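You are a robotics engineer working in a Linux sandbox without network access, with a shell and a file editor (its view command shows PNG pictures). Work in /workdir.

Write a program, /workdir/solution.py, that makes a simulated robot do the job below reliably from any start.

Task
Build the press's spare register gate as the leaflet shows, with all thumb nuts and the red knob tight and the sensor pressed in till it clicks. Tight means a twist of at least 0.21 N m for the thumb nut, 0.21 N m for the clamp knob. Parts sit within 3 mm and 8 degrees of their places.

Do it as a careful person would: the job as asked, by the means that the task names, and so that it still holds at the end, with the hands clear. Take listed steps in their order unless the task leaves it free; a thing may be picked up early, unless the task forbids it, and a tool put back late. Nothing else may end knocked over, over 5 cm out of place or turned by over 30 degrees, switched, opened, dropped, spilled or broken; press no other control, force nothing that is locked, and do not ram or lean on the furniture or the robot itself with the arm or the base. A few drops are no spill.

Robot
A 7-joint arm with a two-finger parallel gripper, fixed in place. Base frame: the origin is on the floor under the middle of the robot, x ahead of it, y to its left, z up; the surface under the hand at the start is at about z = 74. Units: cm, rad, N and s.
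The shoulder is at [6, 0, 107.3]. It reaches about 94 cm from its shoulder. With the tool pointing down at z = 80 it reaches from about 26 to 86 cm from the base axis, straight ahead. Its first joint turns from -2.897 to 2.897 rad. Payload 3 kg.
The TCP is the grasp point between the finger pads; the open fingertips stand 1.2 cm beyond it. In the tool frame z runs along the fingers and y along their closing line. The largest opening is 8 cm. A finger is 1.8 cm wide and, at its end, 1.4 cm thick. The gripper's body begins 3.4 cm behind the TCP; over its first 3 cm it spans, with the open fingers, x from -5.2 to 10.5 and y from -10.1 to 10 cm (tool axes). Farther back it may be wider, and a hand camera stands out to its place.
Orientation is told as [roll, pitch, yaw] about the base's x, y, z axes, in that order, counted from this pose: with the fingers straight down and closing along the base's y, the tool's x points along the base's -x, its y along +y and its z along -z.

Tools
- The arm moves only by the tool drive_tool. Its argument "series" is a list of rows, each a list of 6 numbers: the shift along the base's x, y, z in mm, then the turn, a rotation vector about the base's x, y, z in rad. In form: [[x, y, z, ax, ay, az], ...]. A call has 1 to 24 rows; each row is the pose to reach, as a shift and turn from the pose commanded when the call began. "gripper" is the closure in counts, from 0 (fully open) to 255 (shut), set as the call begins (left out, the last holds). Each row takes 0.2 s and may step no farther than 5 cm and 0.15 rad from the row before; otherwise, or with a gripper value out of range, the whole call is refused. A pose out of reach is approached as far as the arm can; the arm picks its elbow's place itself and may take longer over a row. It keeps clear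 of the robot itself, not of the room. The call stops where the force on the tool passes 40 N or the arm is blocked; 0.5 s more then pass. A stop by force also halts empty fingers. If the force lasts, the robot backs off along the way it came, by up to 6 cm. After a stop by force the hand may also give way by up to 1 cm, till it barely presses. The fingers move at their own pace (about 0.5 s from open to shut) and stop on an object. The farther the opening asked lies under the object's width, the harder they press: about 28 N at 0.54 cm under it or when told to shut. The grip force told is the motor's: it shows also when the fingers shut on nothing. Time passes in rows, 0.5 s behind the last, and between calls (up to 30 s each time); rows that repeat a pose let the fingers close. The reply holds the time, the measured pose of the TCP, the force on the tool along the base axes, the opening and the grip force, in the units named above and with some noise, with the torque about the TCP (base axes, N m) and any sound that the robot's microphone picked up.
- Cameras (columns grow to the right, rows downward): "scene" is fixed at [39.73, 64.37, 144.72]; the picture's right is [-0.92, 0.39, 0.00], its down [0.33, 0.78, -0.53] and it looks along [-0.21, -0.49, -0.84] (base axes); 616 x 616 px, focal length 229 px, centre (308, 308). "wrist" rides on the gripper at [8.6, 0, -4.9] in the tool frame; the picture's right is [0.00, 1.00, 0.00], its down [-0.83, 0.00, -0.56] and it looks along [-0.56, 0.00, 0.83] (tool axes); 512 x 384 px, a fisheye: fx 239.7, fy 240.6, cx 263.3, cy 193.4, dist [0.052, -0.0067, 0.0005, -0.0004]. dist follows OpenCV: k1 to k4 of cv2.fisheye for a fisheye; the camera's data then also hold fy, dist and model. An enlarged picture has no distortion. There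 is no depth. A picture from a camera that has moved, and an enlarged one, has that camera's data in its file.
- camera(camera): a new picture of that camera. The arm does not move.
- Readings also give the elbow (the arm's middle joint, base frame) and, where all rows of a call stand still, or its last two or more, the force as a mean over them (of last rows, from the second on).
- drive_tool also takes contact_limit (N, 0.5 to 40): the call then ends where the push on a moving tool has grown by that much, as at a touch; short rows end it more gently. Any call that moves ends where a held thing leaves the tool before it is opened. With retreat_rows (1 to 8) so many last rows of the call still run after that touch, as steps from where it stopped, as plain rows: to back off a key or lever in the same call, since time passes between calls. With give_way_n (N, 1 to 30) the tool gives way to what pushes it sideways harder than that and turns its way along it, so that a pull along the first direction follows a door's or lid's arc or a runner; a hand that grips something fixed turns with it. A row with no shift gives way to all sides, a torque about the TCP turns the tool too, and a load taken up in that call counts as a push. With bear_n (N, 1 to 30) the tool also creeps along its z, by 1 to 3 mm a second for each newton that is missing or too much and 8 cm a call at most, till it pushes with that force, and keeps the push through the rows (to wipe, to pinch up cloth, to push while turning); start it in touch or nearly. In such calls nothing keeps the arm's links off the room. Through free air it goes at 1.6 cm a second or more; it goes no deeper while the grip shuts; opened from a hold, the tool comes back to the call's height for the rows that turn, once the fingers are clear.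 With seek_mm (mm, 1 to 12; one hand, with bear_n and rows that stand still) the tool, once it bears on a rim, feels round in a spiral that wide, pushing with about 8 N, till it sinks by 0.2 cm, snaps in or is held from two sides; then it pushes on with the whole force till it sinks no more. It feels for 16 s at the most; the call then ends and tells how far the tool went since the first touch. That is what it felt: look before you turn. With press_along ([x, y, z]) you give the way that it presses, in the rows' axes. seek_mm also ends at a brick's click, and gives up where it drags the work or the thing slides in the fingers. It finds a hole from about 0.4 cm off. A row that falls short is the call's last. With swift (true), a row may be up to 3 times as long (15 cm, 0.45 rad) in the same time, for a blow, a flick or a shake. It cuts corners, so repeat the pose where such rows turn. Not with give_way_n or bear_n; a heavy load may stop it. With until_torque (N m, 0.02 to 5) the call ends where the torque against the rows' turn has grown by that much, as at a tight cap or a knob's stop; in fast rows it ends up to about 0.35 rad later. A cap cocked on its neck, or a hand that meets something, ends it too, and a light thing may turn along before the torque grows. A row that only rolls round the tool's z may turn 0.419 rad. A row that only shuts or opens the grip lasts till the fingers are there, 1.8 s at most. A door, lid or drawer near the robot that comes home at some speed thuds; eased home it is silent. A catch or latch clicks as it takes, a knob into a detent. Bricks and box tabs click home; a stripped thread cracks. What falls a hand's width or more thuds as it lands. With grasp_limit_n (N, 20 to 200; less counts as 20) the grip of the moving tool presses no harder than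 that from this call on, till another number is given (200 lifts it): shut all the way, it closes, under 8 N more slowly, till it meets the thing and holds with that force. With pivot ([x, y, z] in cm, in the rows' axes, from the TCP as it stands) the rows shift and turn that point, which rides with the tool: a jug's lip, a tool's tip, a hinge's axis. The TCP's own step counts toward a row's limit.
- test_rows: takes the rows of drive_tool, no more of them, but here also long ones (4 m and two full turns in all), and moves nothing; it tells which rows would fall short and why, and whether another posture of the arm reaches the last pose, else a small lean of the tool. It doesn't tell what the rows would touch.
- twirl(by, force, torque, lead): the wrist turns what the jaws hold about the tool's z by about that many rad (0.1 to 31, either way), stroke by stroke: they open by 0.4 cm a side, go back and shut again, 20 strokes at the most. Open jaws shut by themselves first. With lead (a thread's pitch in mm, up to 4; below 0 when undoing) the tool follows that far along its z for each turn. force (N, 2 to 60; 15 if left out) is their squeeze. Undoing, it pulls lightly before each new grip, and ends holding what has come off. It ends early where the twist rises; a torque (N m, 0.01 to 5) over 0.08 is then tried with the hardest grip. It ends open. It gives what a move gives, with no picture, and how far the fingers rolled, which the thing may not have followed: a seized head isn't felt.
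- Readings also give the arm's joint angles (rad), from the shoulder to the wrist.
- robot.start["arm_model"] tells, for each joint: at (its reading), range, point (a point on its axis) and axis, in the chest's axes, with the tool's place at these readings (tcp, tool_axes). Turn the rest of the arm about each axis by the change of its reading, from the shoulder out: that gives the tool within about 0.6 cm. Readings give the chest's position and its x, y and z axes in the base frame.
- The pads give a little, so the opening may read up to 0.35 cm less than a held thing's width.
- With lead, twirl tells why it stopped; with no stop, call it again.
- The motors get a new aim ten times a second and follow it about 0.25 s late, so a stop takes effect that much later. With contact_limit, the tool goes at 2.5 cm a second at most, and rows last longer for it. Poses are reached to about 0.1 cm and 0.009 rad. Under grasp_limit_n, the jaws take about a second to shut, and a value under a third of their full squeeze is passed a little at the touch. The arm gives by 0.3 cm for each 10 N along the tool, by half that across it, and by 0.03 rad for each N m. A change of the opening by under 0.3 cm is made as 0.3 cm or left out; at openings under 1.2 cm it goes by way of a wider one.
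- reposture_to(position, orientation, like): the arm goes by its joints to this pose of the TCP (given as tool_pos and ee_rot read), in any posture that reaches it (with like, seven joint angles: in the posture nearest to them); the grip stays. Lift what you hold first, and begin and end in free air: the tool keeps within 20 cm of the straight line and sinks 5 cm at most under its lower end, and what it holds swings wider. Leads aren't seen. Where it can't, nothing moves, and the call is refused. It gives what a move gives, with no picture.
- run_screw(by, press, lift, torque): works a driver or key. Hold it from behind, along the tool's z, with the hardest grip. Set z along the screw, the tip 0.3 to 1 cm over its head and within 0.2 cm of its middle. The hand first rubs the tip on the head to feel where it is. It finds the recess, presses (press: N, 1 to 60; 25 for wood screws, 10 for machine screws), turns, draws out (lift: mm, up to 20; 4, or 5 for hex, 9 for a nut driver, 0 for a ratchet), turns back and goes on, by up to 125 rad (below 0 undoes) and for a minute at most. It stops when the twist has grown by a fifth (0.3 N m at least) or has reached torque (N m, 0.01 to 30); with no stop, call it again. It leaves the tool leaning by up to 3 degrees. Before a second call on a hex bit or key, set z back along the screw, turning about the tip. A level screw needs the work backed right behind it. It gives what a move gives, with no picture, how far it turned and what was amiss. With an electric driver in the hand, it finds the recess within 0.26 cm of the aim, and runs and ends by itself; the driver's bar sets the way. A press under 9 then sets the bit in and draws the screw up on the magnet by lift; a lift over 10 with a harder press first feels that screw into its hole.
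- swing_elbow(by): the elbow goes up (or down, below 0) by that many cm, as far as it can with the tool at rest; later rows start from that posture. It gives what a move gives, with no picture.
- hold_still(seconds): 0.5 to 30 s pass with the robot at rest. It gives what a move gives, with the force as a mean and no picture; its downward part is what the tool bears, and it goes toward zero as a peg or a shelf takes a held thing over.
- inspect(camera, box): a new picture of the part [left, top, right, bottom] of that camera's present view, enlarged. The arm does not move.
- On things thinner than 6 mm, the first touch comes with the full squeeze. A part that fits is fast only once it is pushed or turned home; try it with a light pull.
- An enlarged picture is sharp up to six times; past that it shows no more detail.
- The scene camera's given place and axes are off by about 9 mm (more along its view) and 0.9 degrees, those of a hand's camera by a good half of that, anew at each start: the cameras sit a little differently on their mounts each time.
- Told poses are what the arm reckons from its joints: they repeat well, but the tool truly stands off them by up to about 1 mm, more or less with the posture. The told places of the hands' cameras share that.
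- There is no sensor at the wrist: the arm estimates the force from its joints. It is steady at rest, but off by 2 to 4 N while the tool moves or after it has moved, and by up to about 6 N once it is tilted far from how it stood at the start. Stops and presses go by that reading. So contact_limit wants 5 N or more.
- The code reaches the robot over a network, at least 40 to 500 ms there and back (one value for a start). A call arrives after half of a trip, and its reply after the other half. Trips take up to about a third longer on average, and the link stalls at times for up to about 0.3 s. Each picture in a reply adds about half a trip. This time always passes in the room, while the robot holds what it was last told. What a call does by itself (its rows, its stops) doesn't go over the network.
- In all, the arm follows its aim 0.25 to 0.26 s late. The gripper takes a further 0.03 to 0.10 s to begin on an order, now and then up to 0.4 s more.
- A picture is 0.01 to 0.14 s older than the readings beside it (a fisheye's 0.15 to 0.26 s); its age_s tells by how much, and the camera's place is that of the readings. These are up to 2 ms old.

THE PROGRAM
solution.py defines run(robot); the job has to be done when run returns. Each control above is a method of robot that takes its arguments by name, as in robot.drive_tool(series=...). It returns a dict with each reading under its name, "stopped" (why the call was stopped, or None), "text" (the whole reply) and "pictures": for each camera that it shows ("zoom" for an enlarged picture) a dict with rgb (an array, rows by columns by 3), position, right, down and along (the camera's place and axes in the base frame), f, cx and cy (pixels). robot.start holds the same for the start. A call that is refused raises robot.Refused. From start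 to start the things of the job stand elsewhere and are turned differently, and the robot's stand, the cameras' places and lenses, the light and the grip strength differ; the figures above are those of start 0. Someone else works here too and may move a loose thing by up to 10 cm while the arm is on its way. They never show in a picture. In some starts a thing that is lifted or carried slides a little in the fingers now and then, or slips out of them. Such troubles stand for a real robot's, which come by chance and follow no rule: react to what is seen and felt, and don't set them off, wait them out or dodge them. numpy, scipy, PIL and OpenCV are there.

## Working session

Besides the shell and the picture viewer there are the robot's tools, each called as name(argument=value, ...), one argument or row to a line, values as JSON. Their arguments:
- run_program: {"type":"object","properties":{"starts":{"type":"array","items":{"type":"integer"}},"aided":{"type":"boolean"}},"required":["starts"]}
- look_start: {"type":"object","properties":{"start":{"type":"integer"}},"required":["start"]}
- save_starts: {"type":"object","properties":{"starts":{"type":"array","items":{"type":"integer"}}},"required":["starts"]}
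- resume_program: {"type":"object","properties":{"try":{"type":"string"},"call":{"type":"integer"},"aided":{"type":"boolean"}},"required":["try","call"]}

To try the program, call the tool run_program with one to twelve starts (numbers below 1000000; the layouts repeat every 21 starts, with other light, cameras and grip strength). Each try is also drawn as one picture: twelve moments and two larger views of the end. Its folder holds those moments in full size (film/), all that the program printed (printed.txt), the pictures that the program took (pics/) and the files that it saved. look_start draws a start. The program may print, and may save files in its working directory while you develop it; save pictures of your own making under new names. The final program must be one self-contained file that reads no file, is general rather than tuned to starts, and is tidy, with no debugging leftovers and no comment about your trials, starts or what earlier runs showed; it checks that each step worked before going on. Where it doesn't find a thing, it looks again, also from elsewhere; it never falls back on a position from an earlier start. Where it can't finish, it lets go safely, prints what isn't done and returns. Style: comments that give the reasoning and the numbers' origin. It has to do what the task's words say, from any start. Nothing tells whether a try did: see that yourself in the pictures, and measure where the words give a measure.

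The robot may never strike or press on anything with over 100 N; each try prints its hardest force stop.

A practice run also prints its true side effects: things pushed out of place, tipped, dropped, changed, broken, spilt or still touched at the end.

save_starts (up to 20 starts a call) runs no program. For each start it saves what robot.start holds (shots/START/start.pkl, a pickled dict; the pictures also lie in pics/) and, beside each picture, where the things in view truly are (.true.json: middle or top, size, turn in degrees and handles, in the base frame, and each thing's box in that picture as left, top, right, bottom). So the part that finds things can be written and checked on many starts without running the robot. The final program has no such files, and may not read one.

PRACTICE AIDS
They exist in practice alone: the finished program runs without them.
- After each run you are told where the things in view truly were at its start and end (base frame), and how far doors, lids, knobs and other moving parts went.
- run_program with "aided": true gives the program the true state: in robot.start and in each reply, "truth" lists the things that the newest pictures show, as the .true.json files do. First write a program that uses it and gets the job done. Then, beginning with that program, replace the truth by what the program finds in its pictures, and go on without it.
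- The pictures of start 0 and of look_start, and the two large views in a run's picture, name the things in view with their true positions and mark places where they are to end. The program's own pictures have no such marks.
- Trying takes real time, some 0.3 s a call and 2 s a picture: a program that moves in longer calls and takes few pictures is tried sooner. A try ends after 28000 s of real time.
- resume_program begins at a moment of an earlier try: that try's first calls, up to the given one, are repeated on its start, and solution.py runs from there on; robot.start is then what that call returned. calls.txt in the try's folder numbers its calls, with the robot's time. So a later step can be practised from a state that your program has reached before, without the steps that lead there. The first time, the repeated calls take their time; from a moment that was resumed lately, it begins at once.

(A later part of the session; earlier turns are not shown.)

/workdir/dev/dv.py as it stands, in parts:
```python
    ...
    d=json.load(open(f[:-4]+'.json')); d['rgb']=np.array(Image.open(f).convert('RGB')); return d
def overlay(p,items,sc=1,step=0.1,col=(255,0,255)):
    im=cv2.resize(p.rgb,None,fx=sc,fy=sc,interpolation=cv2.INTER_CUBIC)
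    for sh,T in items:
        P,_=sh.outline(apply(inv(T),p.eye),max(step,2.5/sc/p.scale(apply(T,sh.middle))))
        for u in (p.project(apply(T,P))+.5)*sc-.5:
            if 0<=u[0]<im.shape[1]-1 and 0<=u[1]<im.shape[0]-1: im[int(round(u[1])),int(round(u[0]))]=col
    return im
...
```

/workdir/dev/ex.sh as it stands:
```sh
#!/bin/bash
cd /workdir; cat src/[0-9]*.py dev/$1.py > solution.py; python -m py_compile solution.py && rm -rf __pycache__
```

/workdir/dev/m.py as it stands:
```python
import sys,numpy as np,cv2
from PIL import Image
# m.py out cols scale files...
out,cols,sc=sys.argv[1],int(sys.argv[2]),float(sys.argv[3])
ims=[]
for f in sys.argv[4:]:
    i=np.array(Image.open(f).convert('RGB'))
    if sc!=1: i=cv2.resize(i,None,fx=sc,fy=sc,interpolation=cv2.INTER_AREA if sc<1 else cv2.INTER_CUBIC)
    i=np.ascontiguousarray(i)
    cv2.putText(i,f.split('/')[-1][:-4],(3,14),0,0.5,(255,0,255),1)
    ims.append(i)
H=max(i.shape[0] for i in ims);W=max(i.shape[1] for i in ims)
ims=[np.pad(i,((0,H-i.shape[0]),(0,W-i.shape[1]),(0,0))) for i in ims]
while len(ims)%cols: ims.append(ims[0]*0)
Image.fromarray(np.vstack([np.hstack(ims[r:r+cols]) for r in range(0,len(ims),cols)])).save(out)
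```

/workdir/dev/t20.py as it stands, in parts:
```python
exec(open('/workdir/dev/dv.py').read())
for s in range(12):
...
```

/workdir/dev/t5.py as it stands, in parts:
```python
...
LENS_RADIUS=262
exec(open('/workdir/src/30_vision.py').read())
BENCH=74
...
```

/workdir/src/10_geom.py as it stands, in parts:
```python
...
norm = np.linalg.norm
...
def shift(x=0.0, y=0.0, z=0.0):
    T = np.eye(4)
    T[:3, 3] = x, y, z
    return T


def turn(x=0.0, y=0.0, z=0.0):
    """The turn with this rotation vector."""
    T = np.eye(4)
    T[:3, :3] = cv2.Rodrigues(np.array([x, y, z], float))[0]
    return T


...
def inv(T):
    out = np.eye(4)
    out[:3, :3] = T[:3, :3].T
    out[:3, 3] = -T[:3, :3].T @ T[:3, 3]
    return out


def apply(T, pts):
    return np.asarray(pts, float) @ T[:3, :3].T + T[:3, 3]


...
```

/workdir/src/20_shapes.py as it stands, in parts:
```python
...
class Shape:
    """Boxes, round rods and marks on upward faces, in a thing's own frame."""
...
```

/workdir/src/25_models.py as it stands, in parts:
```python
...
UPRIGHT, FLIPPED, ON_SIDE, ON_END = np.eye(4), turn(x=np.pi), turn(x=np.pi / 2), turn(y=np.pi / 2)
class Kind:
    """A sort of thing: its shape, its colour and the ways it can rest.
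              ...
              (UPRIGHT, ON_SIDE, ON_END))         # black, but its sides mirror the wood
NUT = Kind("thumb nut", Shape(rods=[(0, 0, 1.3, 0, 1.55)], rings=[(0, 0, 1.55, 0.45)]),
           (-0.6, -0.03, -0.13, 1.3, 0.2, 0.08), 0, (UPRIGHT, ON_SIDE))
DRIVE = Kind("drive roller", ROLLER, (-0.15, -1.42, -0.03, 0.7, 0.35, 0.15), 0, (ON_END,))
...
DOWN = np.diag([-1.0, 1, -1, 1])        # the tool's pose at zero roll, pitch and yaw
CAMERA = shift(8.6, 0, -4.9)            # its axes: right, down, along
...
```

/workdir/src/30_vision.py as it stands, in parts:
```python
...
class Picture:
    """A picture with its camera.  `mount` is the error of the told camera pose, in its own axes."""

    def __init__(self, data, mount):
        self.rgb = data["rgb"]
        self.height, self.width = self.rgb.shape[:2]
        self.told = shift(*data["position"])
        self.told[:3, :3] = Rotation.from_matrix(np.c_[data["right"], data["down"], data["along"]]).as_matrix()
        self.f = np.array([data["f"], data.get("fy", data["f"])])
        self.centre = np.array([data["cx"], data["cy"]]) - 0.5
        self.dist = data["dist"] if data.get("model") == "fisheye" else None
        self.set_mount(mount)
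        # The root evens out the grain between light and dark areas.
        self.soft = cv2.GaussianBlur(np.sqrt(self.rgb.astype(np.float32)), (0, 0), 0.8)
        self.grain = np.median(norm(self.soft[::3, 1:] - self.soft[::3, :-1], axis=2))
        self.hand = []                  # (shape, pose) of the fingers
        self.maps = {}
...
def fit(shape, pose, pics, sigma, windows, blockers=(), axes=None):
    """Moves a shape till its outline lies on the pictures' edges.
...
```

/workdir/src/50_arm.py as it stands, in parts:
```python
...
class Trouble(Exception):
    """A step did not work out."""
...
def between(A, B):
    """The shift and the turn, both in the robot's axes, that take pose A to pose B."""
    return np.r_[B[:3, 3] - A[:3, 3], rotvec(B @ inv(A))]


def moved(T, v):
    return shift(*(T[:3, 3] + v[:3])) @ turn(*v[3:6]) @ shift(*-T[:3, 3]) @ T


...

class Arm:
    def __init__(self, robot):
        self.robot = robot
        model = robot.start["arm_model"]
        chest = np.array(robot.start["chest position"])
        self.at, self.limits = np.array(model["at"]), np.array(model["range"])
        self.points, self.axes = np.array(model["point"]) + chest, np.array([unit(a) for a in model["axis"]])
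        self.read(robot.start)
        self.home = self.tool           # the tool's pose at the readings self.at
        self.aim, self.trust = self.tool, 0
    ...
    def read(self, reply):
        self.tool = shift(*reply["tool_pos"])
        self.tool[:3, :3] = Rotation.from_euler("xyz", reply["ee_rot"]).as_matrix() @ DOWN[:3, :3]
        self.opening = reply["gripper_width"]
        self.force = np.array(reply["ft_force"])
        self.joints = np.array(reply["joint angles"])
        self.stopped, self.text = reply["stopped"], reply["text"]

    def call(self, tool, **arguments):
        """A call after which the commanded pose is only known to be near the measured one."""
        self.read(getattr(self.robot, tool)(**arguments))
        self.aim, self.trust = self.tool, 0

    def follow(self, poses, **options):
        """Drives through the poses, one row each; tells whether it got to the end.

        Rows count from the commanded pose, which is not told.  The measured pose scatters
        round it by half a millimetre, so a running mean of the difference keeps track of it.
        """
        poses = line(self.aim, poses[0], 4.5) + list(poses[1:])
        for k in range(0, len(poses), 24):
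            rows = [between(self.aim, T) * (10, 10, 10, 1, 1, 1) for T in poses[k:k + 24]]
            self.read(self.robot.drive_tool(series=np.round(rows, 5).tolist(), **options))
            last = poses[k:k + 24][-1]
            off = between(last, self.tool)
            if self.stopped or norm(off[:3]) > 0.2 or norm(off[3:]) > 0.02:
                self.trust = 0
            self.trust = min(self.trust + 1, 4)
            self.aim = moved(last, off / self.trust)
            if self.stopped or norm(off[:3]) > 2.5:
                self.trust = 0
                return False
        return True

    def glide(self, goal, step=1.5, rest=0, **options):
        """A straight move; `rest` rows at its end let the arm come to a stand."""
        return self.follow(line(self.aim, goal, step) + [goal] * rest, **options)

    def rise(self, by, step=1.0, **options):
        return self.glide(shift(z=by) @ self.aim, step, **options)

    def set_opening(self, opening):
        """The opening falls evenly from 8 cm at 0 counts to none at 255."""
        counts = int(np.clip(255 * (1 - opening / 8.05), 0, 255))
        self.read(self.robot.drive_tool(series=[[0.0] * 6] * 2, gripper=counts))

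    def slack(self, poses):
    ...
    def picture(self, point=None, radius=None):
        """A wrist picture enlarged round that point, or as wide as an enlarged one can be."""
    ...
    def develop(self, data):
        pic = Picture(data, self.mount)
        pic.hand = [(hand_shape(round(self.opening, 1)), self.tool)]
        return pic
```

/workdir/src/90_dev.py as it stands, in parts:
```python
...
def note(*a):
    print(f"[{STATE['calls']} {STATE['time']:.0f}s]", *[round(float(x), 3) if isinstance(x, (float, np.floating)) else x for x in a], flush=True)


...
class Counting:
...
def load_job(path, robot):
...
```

```bash
cd /workdir; head -16 runs/015_start8/printed.txt | cut -c1-200; ls runs/015_start8/pics | tail -8;  python dev/m.py view/a.png 5 0.7 $(ls runs/015_start8/pics/*zoom.png | tail -5)
```

```text
[43 0s] [0.04  0.023 0.    0.004 0.004 0.   ]
[44 122s] seek [ 0.02  -0.047 -0.28   0.013  0.001  0.   ] [ 0.9 -1.1  0.1] ['stopped in row 2: it sank and bears again, or is held from two sides; the commanded pose is now the measured one']
[45 124s] first [-0.01  -0.007 -0.32   0.007  0.01  -1.594] [ 0.3 -0.3  5.2]
[47 125s] first nut 4.206 0.732
[49 127s] total 0.00 nut 4.209 0.844
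[50 130s]   stroke 1.615 stopped in row 5: the torque grew by the amount asked; the c [-0.05   0.043 -0.267] [-0.4  0.6 -0.1] torque: [0.03, 0.02, 0.14]
[52 134s]   stroke 1.604  [ 0.02   0.003 -0.068] [ 0.1  0.1 -1.3] torque: [-0.02, 0.04, 0.09]
[54 140s]   stroke 1.599  [-0.02   0.003  0.013] [ 1.3  0.9 -0.7] torque: [-0.02, 0.07, 0.13]
[56 144s]   stroke 1.595  [0.02  0.013 0.004] [ 1.  -0.9  0.7] torque: [0.07, 0.14, 0.11]
[58 146s] total 6.41 nut 4.102 0.749
[59 149s]   stroke 1.604  [-0.02   0.013  0.065] [1.3 0.9 0.4] torque: [-0.03, 0.13, 0.03]
[61 153s]   stroke 1.605  [0.01  0.003 0.018] [1.3 1.1 0.2] torque: [-0.09, 0.13, -0.1]
[63 156s]   stroke 1.604  [-0.03   0.013 -0.051] [ 0.4  1.4 -0.5] torque: [-0.01, 0.09, 0.11]
[65 160s]   stroke 1.599  [0.03  0.023 0.01 ] [ 0.8 -1.2 -1.8] torque: [0.17, 0.13, 0.2]
[67 162s] total 12.83 nut 3.991 0.807
[68 164s]   stroke 0.886 stopped in row 4: the torque grew by the amount asked; the c [-0.03  -0.027 -0.029] [ 0.3 -0.1  0. ] torque: [0.17, 0.11, 0.11]
141_zoom.json
141_zoom.png
144_zoom.json
144_zoom.png
148_zoom.json
148_zoom.png
150_wrist.json
150_wrist.png
```

View /workdir/view/a.png

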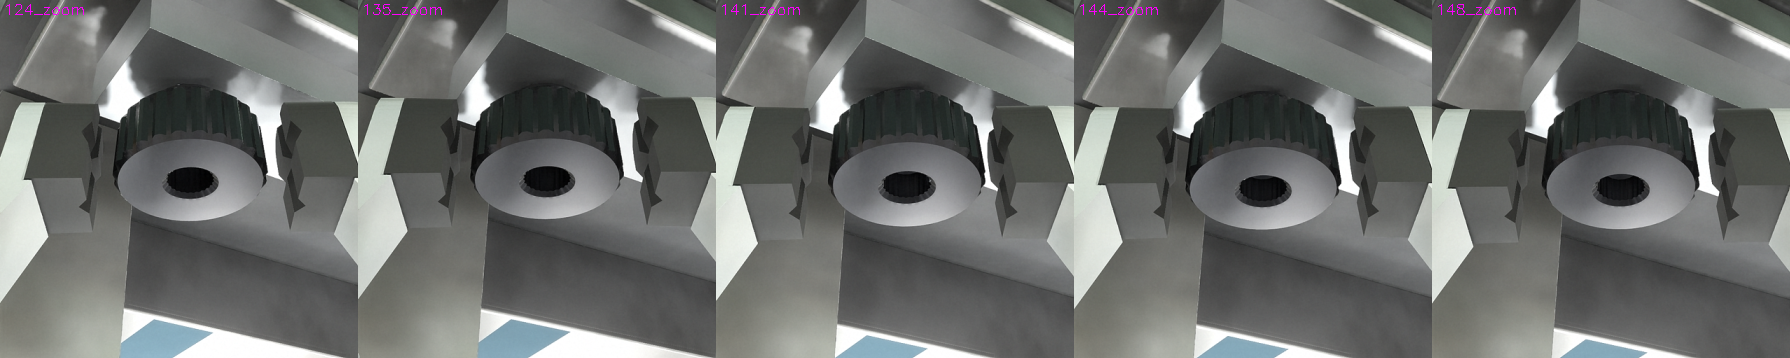

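```bash
cd /workdir; cat > dev/e5.py <<'E'

NUT2 = Shape(rods=[(0, 0, 1.3, 0.4, 1.6)], rings=[(0, 0, 1.6, 0.47)])
def run(robot):
    robot = Counting(robot)
    job = load_job("/workdir/runs/011_start8/state043.pkl", robot)
    arm = job.arm
    arm.read(robot.start); arm.aim = arm.tool; arm.trust = 0
    base = job.scene.base.pose
    pose = base @ shift(6.7, 10.8, 3.5)
    def look(tag):
        nonlocal pose
        p = arm.picture(apply(pose, (0, 0, 1)), 3)
        pose, m = fit(NUT2, pose, [p], np.array([0.02, 0.02, 0.3, 0.01, 0.01, 0.001]), (0.3, 0.2, 0.1, 0.06))
        note(tag, "nut", (inv(base) @ pose)[2, 3], m)
    def extra():
        return arm.text[arm.text.index("chest axes"):].split("\n", 1)[1:]
    start = shift(*(pose[:2, 3] - (-0.16, 0.045)), arm.tool[2, 3]) @ turn(z=-1.833) @ DOWN
    def roll(a, step=0.4, then=(), **k):
        n = int(np.ceil(abs(a) / step))
        before = arm.tool
        arm.follow([arm.aim @ turn(z=a * i / n) for i in range(n + 1)] + list(then), **k)
        return -between(before, arm.tool)[5]
    for t in (0.35, 0.35, 0.35, 0.35, 0.5, 0.5, 0.7, 0.7, 1.0, 1.5):
        roll(between(arm.aim, start)[5] * -1, then=[start], gripper=140)
        if t in (0.5, 1.5): look("seat")
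        a = roll(1.2, 0.06, gripper=255, until_torque=t)
        note("  tight", t, a, (arm.stopped or "")[:40], arm.force, arm.opening, arm.text[arm.text.index("torque:"):][:28].split("\n")[0], [e[:50] for e in extra()])
    for k in range(6):
        r = robot.hold_still(seconds=0.5); print(r["torque"], end=" ")
E
dev/ex.sh e5
```

```text
(no output)
```

resume_program(
  try="015_start8",
  call=120,
)

```text
start 8: the program ran to its end; ended at 305 s after 29 calls; force stops 0; side effects: gate nut3 is still touched; picture: runs/016_start8/film.png
truly, at the start (base frame, cm): drive roller middle [8.2, 66.6, 76.6], turned 49.0 degrees; pinch roller middle [3.7, 70.5, 76.6], turned 49.0 degrees; bridge bar middle [18.4, 64.4, 74.6], turned 44.0 degrees; head stop bar middle [19.8, 53.3, 74.7], turned 46.0 degrees; stop finger middle [58.7, 35.8, 76.6], turned -32.0 degrees; stop finger middle [63.5, 32.8, 76.6], turned -32.0 degrees; stop finger middle [68.2, 29.8, 76.6], turned -32.0 degrees; stop finger middle [73.0, 26.8, 76.6], turned -32.0 degrees; bearing block middle [52.5, 49.1, 76.2], turned -140.0 degrees; pinch spring middle [60.6, 10.0, 75.0], turned -93.0 degrees; bearing block middle [40.4, 22.8, 76.2], turned 22.0 degrees; pinch spring middle [36.0, 16.5, 75.0], turned 40.0 degrees; side guide middle [56.6, 21.0, 74.7], turned 42.0 degrees; jogger pad middle [56.3, 1.5, 75.1], turned 57.0 degrees; clamp knob middle [52.8, 13.6, 74.8], turned -150.0 degrees; sheet sensor middle [47.3, 25.9, 75.1], turned 0.0 degrees
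truly, at the end (base frame, cm): drive roller middle [8.2, 66.6, 76.6], turned 49.0 degrees; pinch roller middle [3.7, 70.5, 76.6], turned 49.0 degrees; bridge bar middle [18.4, 64.4, 74.6], turned 44.0 degrees; head stop bar middle [41.8, 49.0, 76.7], turned -45.0 degrees; stop finger middle [58.7, 35.8, 76.6], turned -32.0 degrees; stop finger middle [63.5, 32.8, 76.6], turned -32.0 degrees; stop finger middle [68.2, 29.8, 76.6], turned -32.0 degrees; stop finger middle [73.0, 26.8, 76.6], turned -32.0 degrees; bearing block middle [52.5, 49.1, 76.2], turned -140.0 degrees; bearing block middle [40.4, 22.8, 76.2], turned 22.0 degrees; side guide middle [56.6, 21.0, 74.7], turned 42.0 degrees; jogger pad middle [56.3, 1.5, 75.1], turned 57.0 degrees; clamp knob middle [52.8, 13.6, 74.8], turned -150.0 degrees; sheet sensor middle [47.3, 25.9, 75.1], turned 0.0 degrees; thumb nut middle [34.5, 25.1, 74.8], turned -87.0 degrees; thumb nut middle [24.9, 30.4, 74.8], turned -100.0 degrees
[45 248s]   tight 0.35 0.227 stopped in row 7: the torque grew by the [ 1.   0.8 -0.1] 2.65 torque: [-0.03, 0.14, -0.14] ['stopped in row 7: the torque grew by the amount as']
[47 251s]   tight 0.35 0.232 stopped in row 7: the torque grew by the [1.1 0.1 0. ] 2.67 torque: [0.06, 0.21, -0.07] ['stopped in row 7: the torque grew by the amount as']
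[49 255s]   tight 0.35 0.267 stopped in row 7: the torque grew by the [ 0.9  0.5 -0.3] 2.67 torque: [0.02, 0.13, -0.13] ['stopped in row 7: the torque grew by the amount as']
[51 260s]   tight 0.35 0.263 stopped in row 7: the torque grew by the [ 1.3 -1.3 -0.4] 2.67 torque: [0.14, 0.19, -0.15] ['stopped in row 7: the torque grew by the amount as']
[53 261s] seat nut 3.464 0.792
[54 264s]   tight 0.5 0.318 stopped in row 8: the torque grew by the [0.2 0.9 0.1] 2.67 torque: [-0.11, -0.01, 0.16] ['stopped in row 8: the torque grew by the amount as']
[56 265s] seat nut 3.464 0.792
[57 268s]   tight 0.5 0.272 stopped in row 7: the torque grew by the [ 1.5 -0.1 -0.4] 2.67 torque: [0.11, 0.39, 0.09] ['stopped in row 7: the torque grew by the amount as']
[59 276s]   tight 0.7 1.197  [ 1.5  0.3 -1.4] 2.69 torque: [-0.21, 0.14, 0.01] []
[61 285s]   tight 0.7 1.203  [ 0.3 -0.1 -0.3] 2.71 torque: [0.24, 0.18, 0.19] []
[63 292s]   tight 1.0 1.195  [ 2.1  1.3 -1.5] 2.71 torque: [-0.1, 0.29, 0.22] []
[65 294s] seat nut 3.502 0.803
[66 299s]   tight 1.5 1.198  [ 1.4 -1.   0.3] 2.71 torque: [0.06, 0.26, 0.2] []
[0.42, 0.3, 0.0] [-0.13, 0.19, -0.07] [-0.11, 0.21, -0.05] [0.4, 0.3, 0.0] [-0.19, 0.17, -0.08] [0.36, 0.3, 0.01]
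```

```bash
cd /workdir; cat > dev/e6.py <<'E'

def run(robot):
    robot = Counting(robot)
    job = load_job("/workdir/runs/011_start8/state043.pkl", robot)
    arm = job.arm
    arm.read(robot.start); arm.aim = arm.tool; arm.trust = 0
    base = job.scene.base.pose
    pose = base @ shift(6.7, 10.8, 3.5)
    def extra():
        return [l[:70] for l in arm.text.split("\n") if l.split(":")[0] not in ("time", "tool_pos", "ee_rot", "ft_force", "gripper_width", "joint angles", "elbow", "chest position", "chest axes", "mean force", "joints allow a turn about the tool's z of")]
    start = shift(*(pose[:2, 3] - (-0.16, 0.045)), arm.tool[2, 3]) @ turn(z=-1.833) @ DOWN
    def roll(a, step=0.4, then=(), **k):
        n = int(np.ceil(abs(a) / step))
        before = arm.tool
        arm.follow([arm.aim @ turn(z=a * i / n) for i in range(n + 1)] + list(then), **k)
        return -between(before, arm.tool)[5]
    def truth():
        roll(between(arm.aim, start)[5] * -1, then=[start], gripper=140)
        arm.rise(12, 3)
        r = robot.camera(camera="wrist")
        print("      ", [t for t in r.get("truth", []) if "nut" in t["name"] and t["centre"][1] > 50])
        arm.glide(start, 2.0, rest=2)
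    truth()
    for t in (0.35, 0.35, 0.35, 0.5, 0.5, 0.7, 0.35):
        a = roll(1.2, 0.06, gripper=255, until_torque=t)
        note("  tight", t, a, extra())
        truth()
    arm.rise(25, 3)
E
dev/ex.sh e6
```

```text
(no output)
```

resume_program(
  try="015_start8",
  call=120,
  aided=true,
)

```text
start 8: the program ran to its end; ended at 310 s after 40 calls; force stops 0; side effects: none; picture: runs/017_start8/film.png
truly, at the start (base frame, cm): drive roller middle [8.2, 66.6, 76.6], turned 49.0 degrees; pinch roller middle [3.7, 70.5, 76.6], turned 49.0 degrees; bridge bar middle [18.4, 64.4, 74.6], turned 44.0 degrees; head stop bar middle [19.8, 53.3, 74.7], turned 46.0 degrees; stop finger middle [58.7, 35.8, 76.6], turned -32.0 degrees; stop finger middle [63.5, 32.8, 76.6], turned -32.0 degrees; stop finger middle [68.2, 29.8, 76.6], turned -32.0 degrees; stop finger middle [73.0, 26.8, 76.6], turned -32.0 degrees; bearing block middle [52.5, 49.1, 76.2], turned -140.0 degrees; pinch spring middle [60.6, 10.0, 75.0], turned -93.0 degrees; bearing block middle [40.4, 22.8, 76.2], turned 22.0 degrees; pinch spring middle [36.0, 16.5, 75.0], turned 40.0 degrees; side guide middle [56.6, 21.0, 74.7], turned 42.0 degrees; jogger pad middle [56.3, 1.5, 75.1], turned 57.0 degrees; clamp knob middle [52.8, 13.6, 74.8], turned -150.0 degrees; sheet sensor middle [47.3, 25.9, 75.1], turned 0.0 degrees
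truly, at the end (base frame, cm): drive roller middle [8.2, 66.6, 76.6], turned 49.0 degrees; pinch roller middle [3.7, 70.5, 76.6], turned 49.0 degrees; bridge bar middle [18.4, 64.4, 74.6], turned 44.0 degrees; head stop bar middle [41.8, 49.0, 76.7], turned -45.0 degrees; stop finger middle [58.7, 35.8, 76.6], turned -32.0 degrees; stop finger middle [63.5, 32.8, 76.6], turned -32.0 degrees; stop finger middle [68.2, 29.8, 76.6], turned -32.0 degrees; stop finger middle [73.0, 26.8, 76.6], turned -32.0 degrees; bearing block middle [52.5, 49.1, 76.2], turned -140.0 degrees; pinch spring middle [60.6, 10.0, 75.0], turned -93.0 degrees; bearing block middle [40.4, 22.8, 76.2], turned 22.0 degrees; side guide middle [56.6, 21.0, 74.7], turned 42.0 degrees; jogger pad middle [56.3, 1.5, 75.1], turned 57.0 degrees; clamp knob middle [52.8, 13.6, 74.8], turned -150.0 degrees; sheet sensor middle [47.3, 25.9, 75.1], turned 0.0 degrees; thumb nut middle [34.5, 25.1, 74.8], turned -87.0 degrees
       []
[48 252s]   tight 0.35 0.217 ['torque: [-0.08, 0.0, -0.12]', 'gripper_force: 37.9', 'stopped in row 6: the torque grew by the amount asked; the commanded p']
       []
[53 259s]   tight 0.35 0.213 ['torque: [-0.06, 0.0, 0.05]', 'gripper_force: 38.4', 'stopped in row 6: the torque grew by the amount asked; the commanded p']
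       []
[58 267s]   tight 0.35 0.234 ['torque: [-0.01, 0.14, -0.04]', 'gripper_force: 37.8', 'stopped in row 7: the torque grew by the amount asked; the commanded p']
       []
[63 274s]   tight 0.5 0.267 ['torque: [0.05, 0.38, 0.09]', 'gripper_force: 38.2', 'stopped in row 8: the torque grew by the amount asked; the commanded p']
       []
[68 282s]   tight 0.5 0.29 ['torque: [-0.1, -0.06, 0.24]', 'gripper_force: 37.6', 'stopped in row 8: the torque grew by the amount asked; the commanded p']
       []
[73 294s]   tight 0.7 1.199 ['torque: [-0.07, 0.19, 0.14]', 'gripper_force: 37.5']
       []
[78 303s]   tight 0.35 0.311 ['torque: [-0.14, 0.03, 0.28]', 'gripper_force: 38.6', 'stopped in row 8: the torque grew by the amount asked; the commanded p']
       []
```

```bash
cd /workdir
python - <<'E'
import re
def sub(f,a,b,n=1):
    s=open(f).read(); assert a in s,(f,a); open(f,'w').write(s.replace(a,b) if n==0 else s.replace(a,b,n))
f='src/30_vision.py'
sub(f,'''    """A picture with its camera.  `mount` is the error of the told camera pose, in its own axes."""

    def __init__(self, data, mount):
        self.rgb = data["rgb"]
        self.height, self.width = self.rgb.shape[:2]
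        self.told = shift(*data["position"])
        self.told[:3, :3] = Rotation.from_matrix(np.c_[data["right"], data["down"], data["along"]]).as_matrix()
''','''    """A picture with its camera.  `mount` is the error of the `told` camera pose, in its own axes."""

    def __init__(self, data, told, mount):
        self.rgb, self.told = data["rgb"], told
        self.height, self.width = self.rgb.shape[:2]
''')
f='src/50_arm.py'
sub(f,'''        pic = Picture(data, self.mount)
''','''        # The camera's place is taken from the tool's, so that both share any offset of the readings.
        pic = Picture(data, self.tool @ CAMERA, self.mount)
''')
sub(f,'''    def call(self, tool, **arguments):
        """A call after which the commanded pose is only known to be near the measured one."""
        self.read(getattr(self.robot, tool)(**arguments))
        self.aim, self.trust = self.tool, 0

    def follow(self, poses, **options):''','''    def drive(self, poses, **options):
        rows = [between(self.aim, T) * (10, 10, 10, 1, 1, 1) for T in poses]
        try:
            self.read(self.robot.drive_tool(series=np.round(rows, 5).tolist(), **options))
        except self.robot.Refused as refusal:
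            raise Trouble(f"a move was refused: {refusal}")
        self.aim = poses[-1]
        if self.stopped or "bear_n" in options:
            self.aim, self.trust = self.tool, 0

    def follow(self, poses, **options):''')
sub(f,'''            rows = [between(self.aim, T) * (10, 10, 10, 1, 1, 1) for T in poses[k:k + 24]]
            self.read(self.robot.drive_tool(series=np.round(rows, 5).tolist(), **options))
            last = poses[k:k + 24][-1]
            off = between(last, self.tool)
            if self.stopped or norm(off[:3]) > 0.2 or norm(off[3:]) > 0.02:
                self.trust = 0
            self.trust = min(self.trust + 1, 4)
            self.aim = moved(last, off / self.trust)
            if self.stopped or norm(off[:3]) > 2.5:
                self.trust = 0
                return False
        return True
''','''            self.drive(poses[k:k + 24], **options)
            off = between(self.aim, self.tool)
            if self.stopped or norm(off[:3]) > 2.5:
                self.aim, self.trust = self.tool, 0
                return False
            self.trust = 1 if norm(off[:3]) > 0.2 or norm(off[3:]) > 0.02 else min(self.trust + 1, 4)
            self.aim = moved(self.aim, off / self.trust)
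        return True
''')
sub(f,'''    def set_opening(self, opening):
        """The opening falls evenly from 8 cm at 0 counts to none at 255."""
        counts = int(np.clip(255 * (1 - opening / 8.05), 0, 255))
        self.read(self.robot.drive_tool(series=[[0.0] * 6] * 2, gripper=counts))
''','''    def rolls(self, by, step=0.4):
        """A row in which the fingers move, and then rows that only roll round the tool's z."""
        return [self.aim @ turn(z=a) for a in np.linspace(0, by, int(np.ceil(abs(by) / step)) + 1)]

    def set_opening(self, opening):
        self.drive([self.aim] * 2, gripper=counts(opening))
        if opening and not self.trust:          # rid of its load, the tool springs to the commanded pose
            self.aim, self.trust = self.tool, 1
''')
sub(f,'''class Arm:
''','''def counts(opening):
    """The opening falls evenly from 8 cm at 0 counts to none at 255."""
    return int(np.clip(255 * (1 - opening / 8.05), 0, 255))


class Arm:
''')
f='src/25_models.py'
sub(f,'''NUT = Kind("thumb nut", Shape(rods=[(0, 0, 1.3, 0, 1.55)], rings=[(0, 0, 1.55, 0.45)]),
           (-0.6, -0.03, -0.13, 1.3, 0.2, 0.08), 0, (UPRIGHT, ON_SIDE))''','''NUT = Kind("thumb nut", Shape(rods=[(0, 0, 1.3, 0.4, 1.6), (0, 0, 0.75, 0, 0.4)], rings=[(0, 0, 1.6, 0.47)]),
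           (-0.6, -0.03, -0.13, 1.3, 0.2, 0.08), 0, (UPRIGHT, ON_SIDE, FLIPPED))''')
f='dev/dv.py'
sub(f,'def overlay(','''def told_of(d):
    T=shift(*d["position"]); T[:3,:3]=Rotation.from_matrix(np.c_[d["right"],d["down"],d["along"]]).as_matrix(); return T
def Pic(d,m): return Picture(d,told_of(d),m)
def note(*a): pass
def overlay(''')
E
grep -l "Picture(" dev/*.py; cat dev/t18.py; cat dev/t15.py
```

```text
dev/dv.py
dev/t10.py
dev/t13.py
dev/t14.py
dev/t15.py
dev/t16.py
dev/t18.py
dev/t19.py
dev/t20.py
dev/t5.py
dev/t7.py
dev/t8.py
dev/t9.py
from dv import *
cal=pickle.load(open('cal008.pkl','rb'))
def scene_of(s):
    M,B=cal[s]
    pics=[Picture(load(f),M) for f in sorted(glob.glob(f'../runs/008_start{s}/pics/*zoom.png'))]
    for p in pics: p.hand=[(hand_shape(8.0),p.told@inv(CAMERA))]
    S=Scene(B,pics[:6]); c=apply(B,[(x,y,0) for x in (-26,34) for y in (-58,52)])
    V=TopView(pics,c.min(0)[:2],c.max(0)[:2],S.bench+1)
    for k in (LEAFLET,RACK,DRIVE,PINCH,BRIDGE,BAR,GUIDE,PAD,SENSOR,KNOB,SPRING,BLOCK,NUT):
        r=S.find(k,V,COUNTS[k] or 1,k.rests[:1]); S.things+=[Thing(k,p) for _,p in r]
        if k is LEAFLET: S.things.append(Thing(STAND,r[0][1]@inv(k.rests[0])))
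        if k is RACK: S.things+=[Thing(FINGER,r[0][1]@x) for x in RACK_SEATS]
        if k is PINCH:
            d=S.of(DRIVE)[0].pose; flat=shift(*d[:2,3],S.bench)@turn(z=np.arctan2(d[1,2],d[0,2]))
            S.things.append(Thing(CRADLE,max([S.locate(CRADLE,flat@shift(y=y),pics,.3,S.blockers()) for y in (3,-3)],key=lambda f:f[1])[0]))
    S.map_clutter(V); S.map_bench(V); return S
for s in map(int,sys.argv[1:]):
    class R: start=pickle.load(open(f'../shots/{s}/start.pkl','rb'))
    a=Arm(R); S=scene_of(s); done={None:S.base}; out=f'{s} clutter {len(S.clutter)}: '; t=time.time()
    for seat in SEATS:
        goal=done[seat.on].pose@seat.pose
        th=min([x for x in S.of(seat.kind) if not x.seated],key=lambda x:norm(x.middle-goal[:3,3]))
        p=Planner(a,S,th).carry(th.pose,goal,seat.kind in SCREWED)
        lean=lambda T:int(round(np.degrees(np.arccos(-T[2,2]))))
        out+=f'{seat.kind.name.split()[-1]} '+(f'{p.price:.1f}({lean(th.pose@p.pick@p.grasp)},{lean(goal@p.place@p.grasp)}) ' if p else 'NONE ')
        th.pose=goal; th.seated=True; done[seat.name]=th
    print(out,round(time.time()-t))
from dv import *
cal=pickle.load(open('cal008.pkl','rb'))
ims=[]
for s in map(int,sys.argv[1:]):
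    M,B=cal[s]
    pics=[Picture(load(f),M) for f in sorted(glob.glob(f'../runs/008_start{s}/pics/*zoom.png'))]
    for p in pics: p.hand=[(hand_shape(8.0),p.told@inv(CAMERA))]
    t=time.time(); S=Scene(B,pics[:6])
    c=apply(B,[(x,y,0) for x in (-26,34) for y in (-58,52)])
    V=TopView(pics,c.min(0)[:2],c.max(0)[:2],S.bench+1); 
    out=''
    for k,n in [(LEAFLET,1),(RACK,1),(DRIVE,1),(PINCH,1),(BRIDGE,1),(BAR,1),(GUIDE,1),(PAD,1),(SENSOR,1),(KNOB,1),(SPRING,2),(BLOCK,2),(NUT,4)]:
        t=time.time(); r=S.find(k,V,n+1,k.rests[:1])
        out+=f'{k.name.split()[-1]} {[round(float(m),2) for m,_ in r]}; '
        S.things+=[Thing(k,p) for _,p in r[:n]]
        if k is LEAFLET: S.things.append(Thing(STAND,r[0][1]@inv(k.rests[0])))
        if k is PINCH:
            d=S.of(DRIVE)[0].pose; flat=shift(*d[:2,3],S.bench)@turn(z=np.arctan2(d[1,2],d[0,2]))
            rr=[S.locate(CRADLE,flat@shift(y=y),pics,.3,S.blockers()) for y in (3,-3)]; out+=f'cradle {[round(float(m),2) for _,m in rr]} '
            S.things.append(Thing(CRADLE,max(rr,key=lambda f:f[1])[0]))
        if k is RACK and r:
            for seat in (RACK_SEATS if k is RACK else CRADLE_SEATS):
                rr=[(*S.locate(kk,r[0][1]@seat,pics,.5,S.blockers()),kk) for kk in ([FINGER] if k is RACK else [DRIVE,PINCH])]
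                p,m,kk=max(rr,key=lambda f:f[1]); out+=f'{m:.2f} '; S.things.append(Thing(kk,p))
    print(s,out)
    im=np.zeros(V.source.shape+(3,),np.uint8)
    for k,p in enumerate(pics): im[V.source==k]=p.sample(p.rgb,p.project(V.grid))[V.source==k]
    im=cv2.resize(im,None,fx=2,fy=2)
    for th in S.things:
        if th.kind is STAND: continue
        P,_=th.shape.outline(apply(inv(th.pose),th.middle+[0,0,1000]),.1); P=apply(th.pose,P)
        for x,y,_ in P:
            i,j=int((y-V.ys[0])*8+1),int((x-V.xs[0])*8+1)
            if 0<=i<im.shape[0] and 0<=j<im.shape[1]: im[i,j]=(255,0,255)
    R=cv2.getRotationMatrix2D(tuple((B[:2,3]-[V.xs[0],V.ys[0]])*8),np.degrees(yaw_of(B))-90,1); R[:,2]+=np.array([430,220])-(B[:2,3]-[V.xs[0],V.ys[0]])*8
    ims.append(cv2.warpAffine(im,R,(900,500)))
sheet(ims,2)
```

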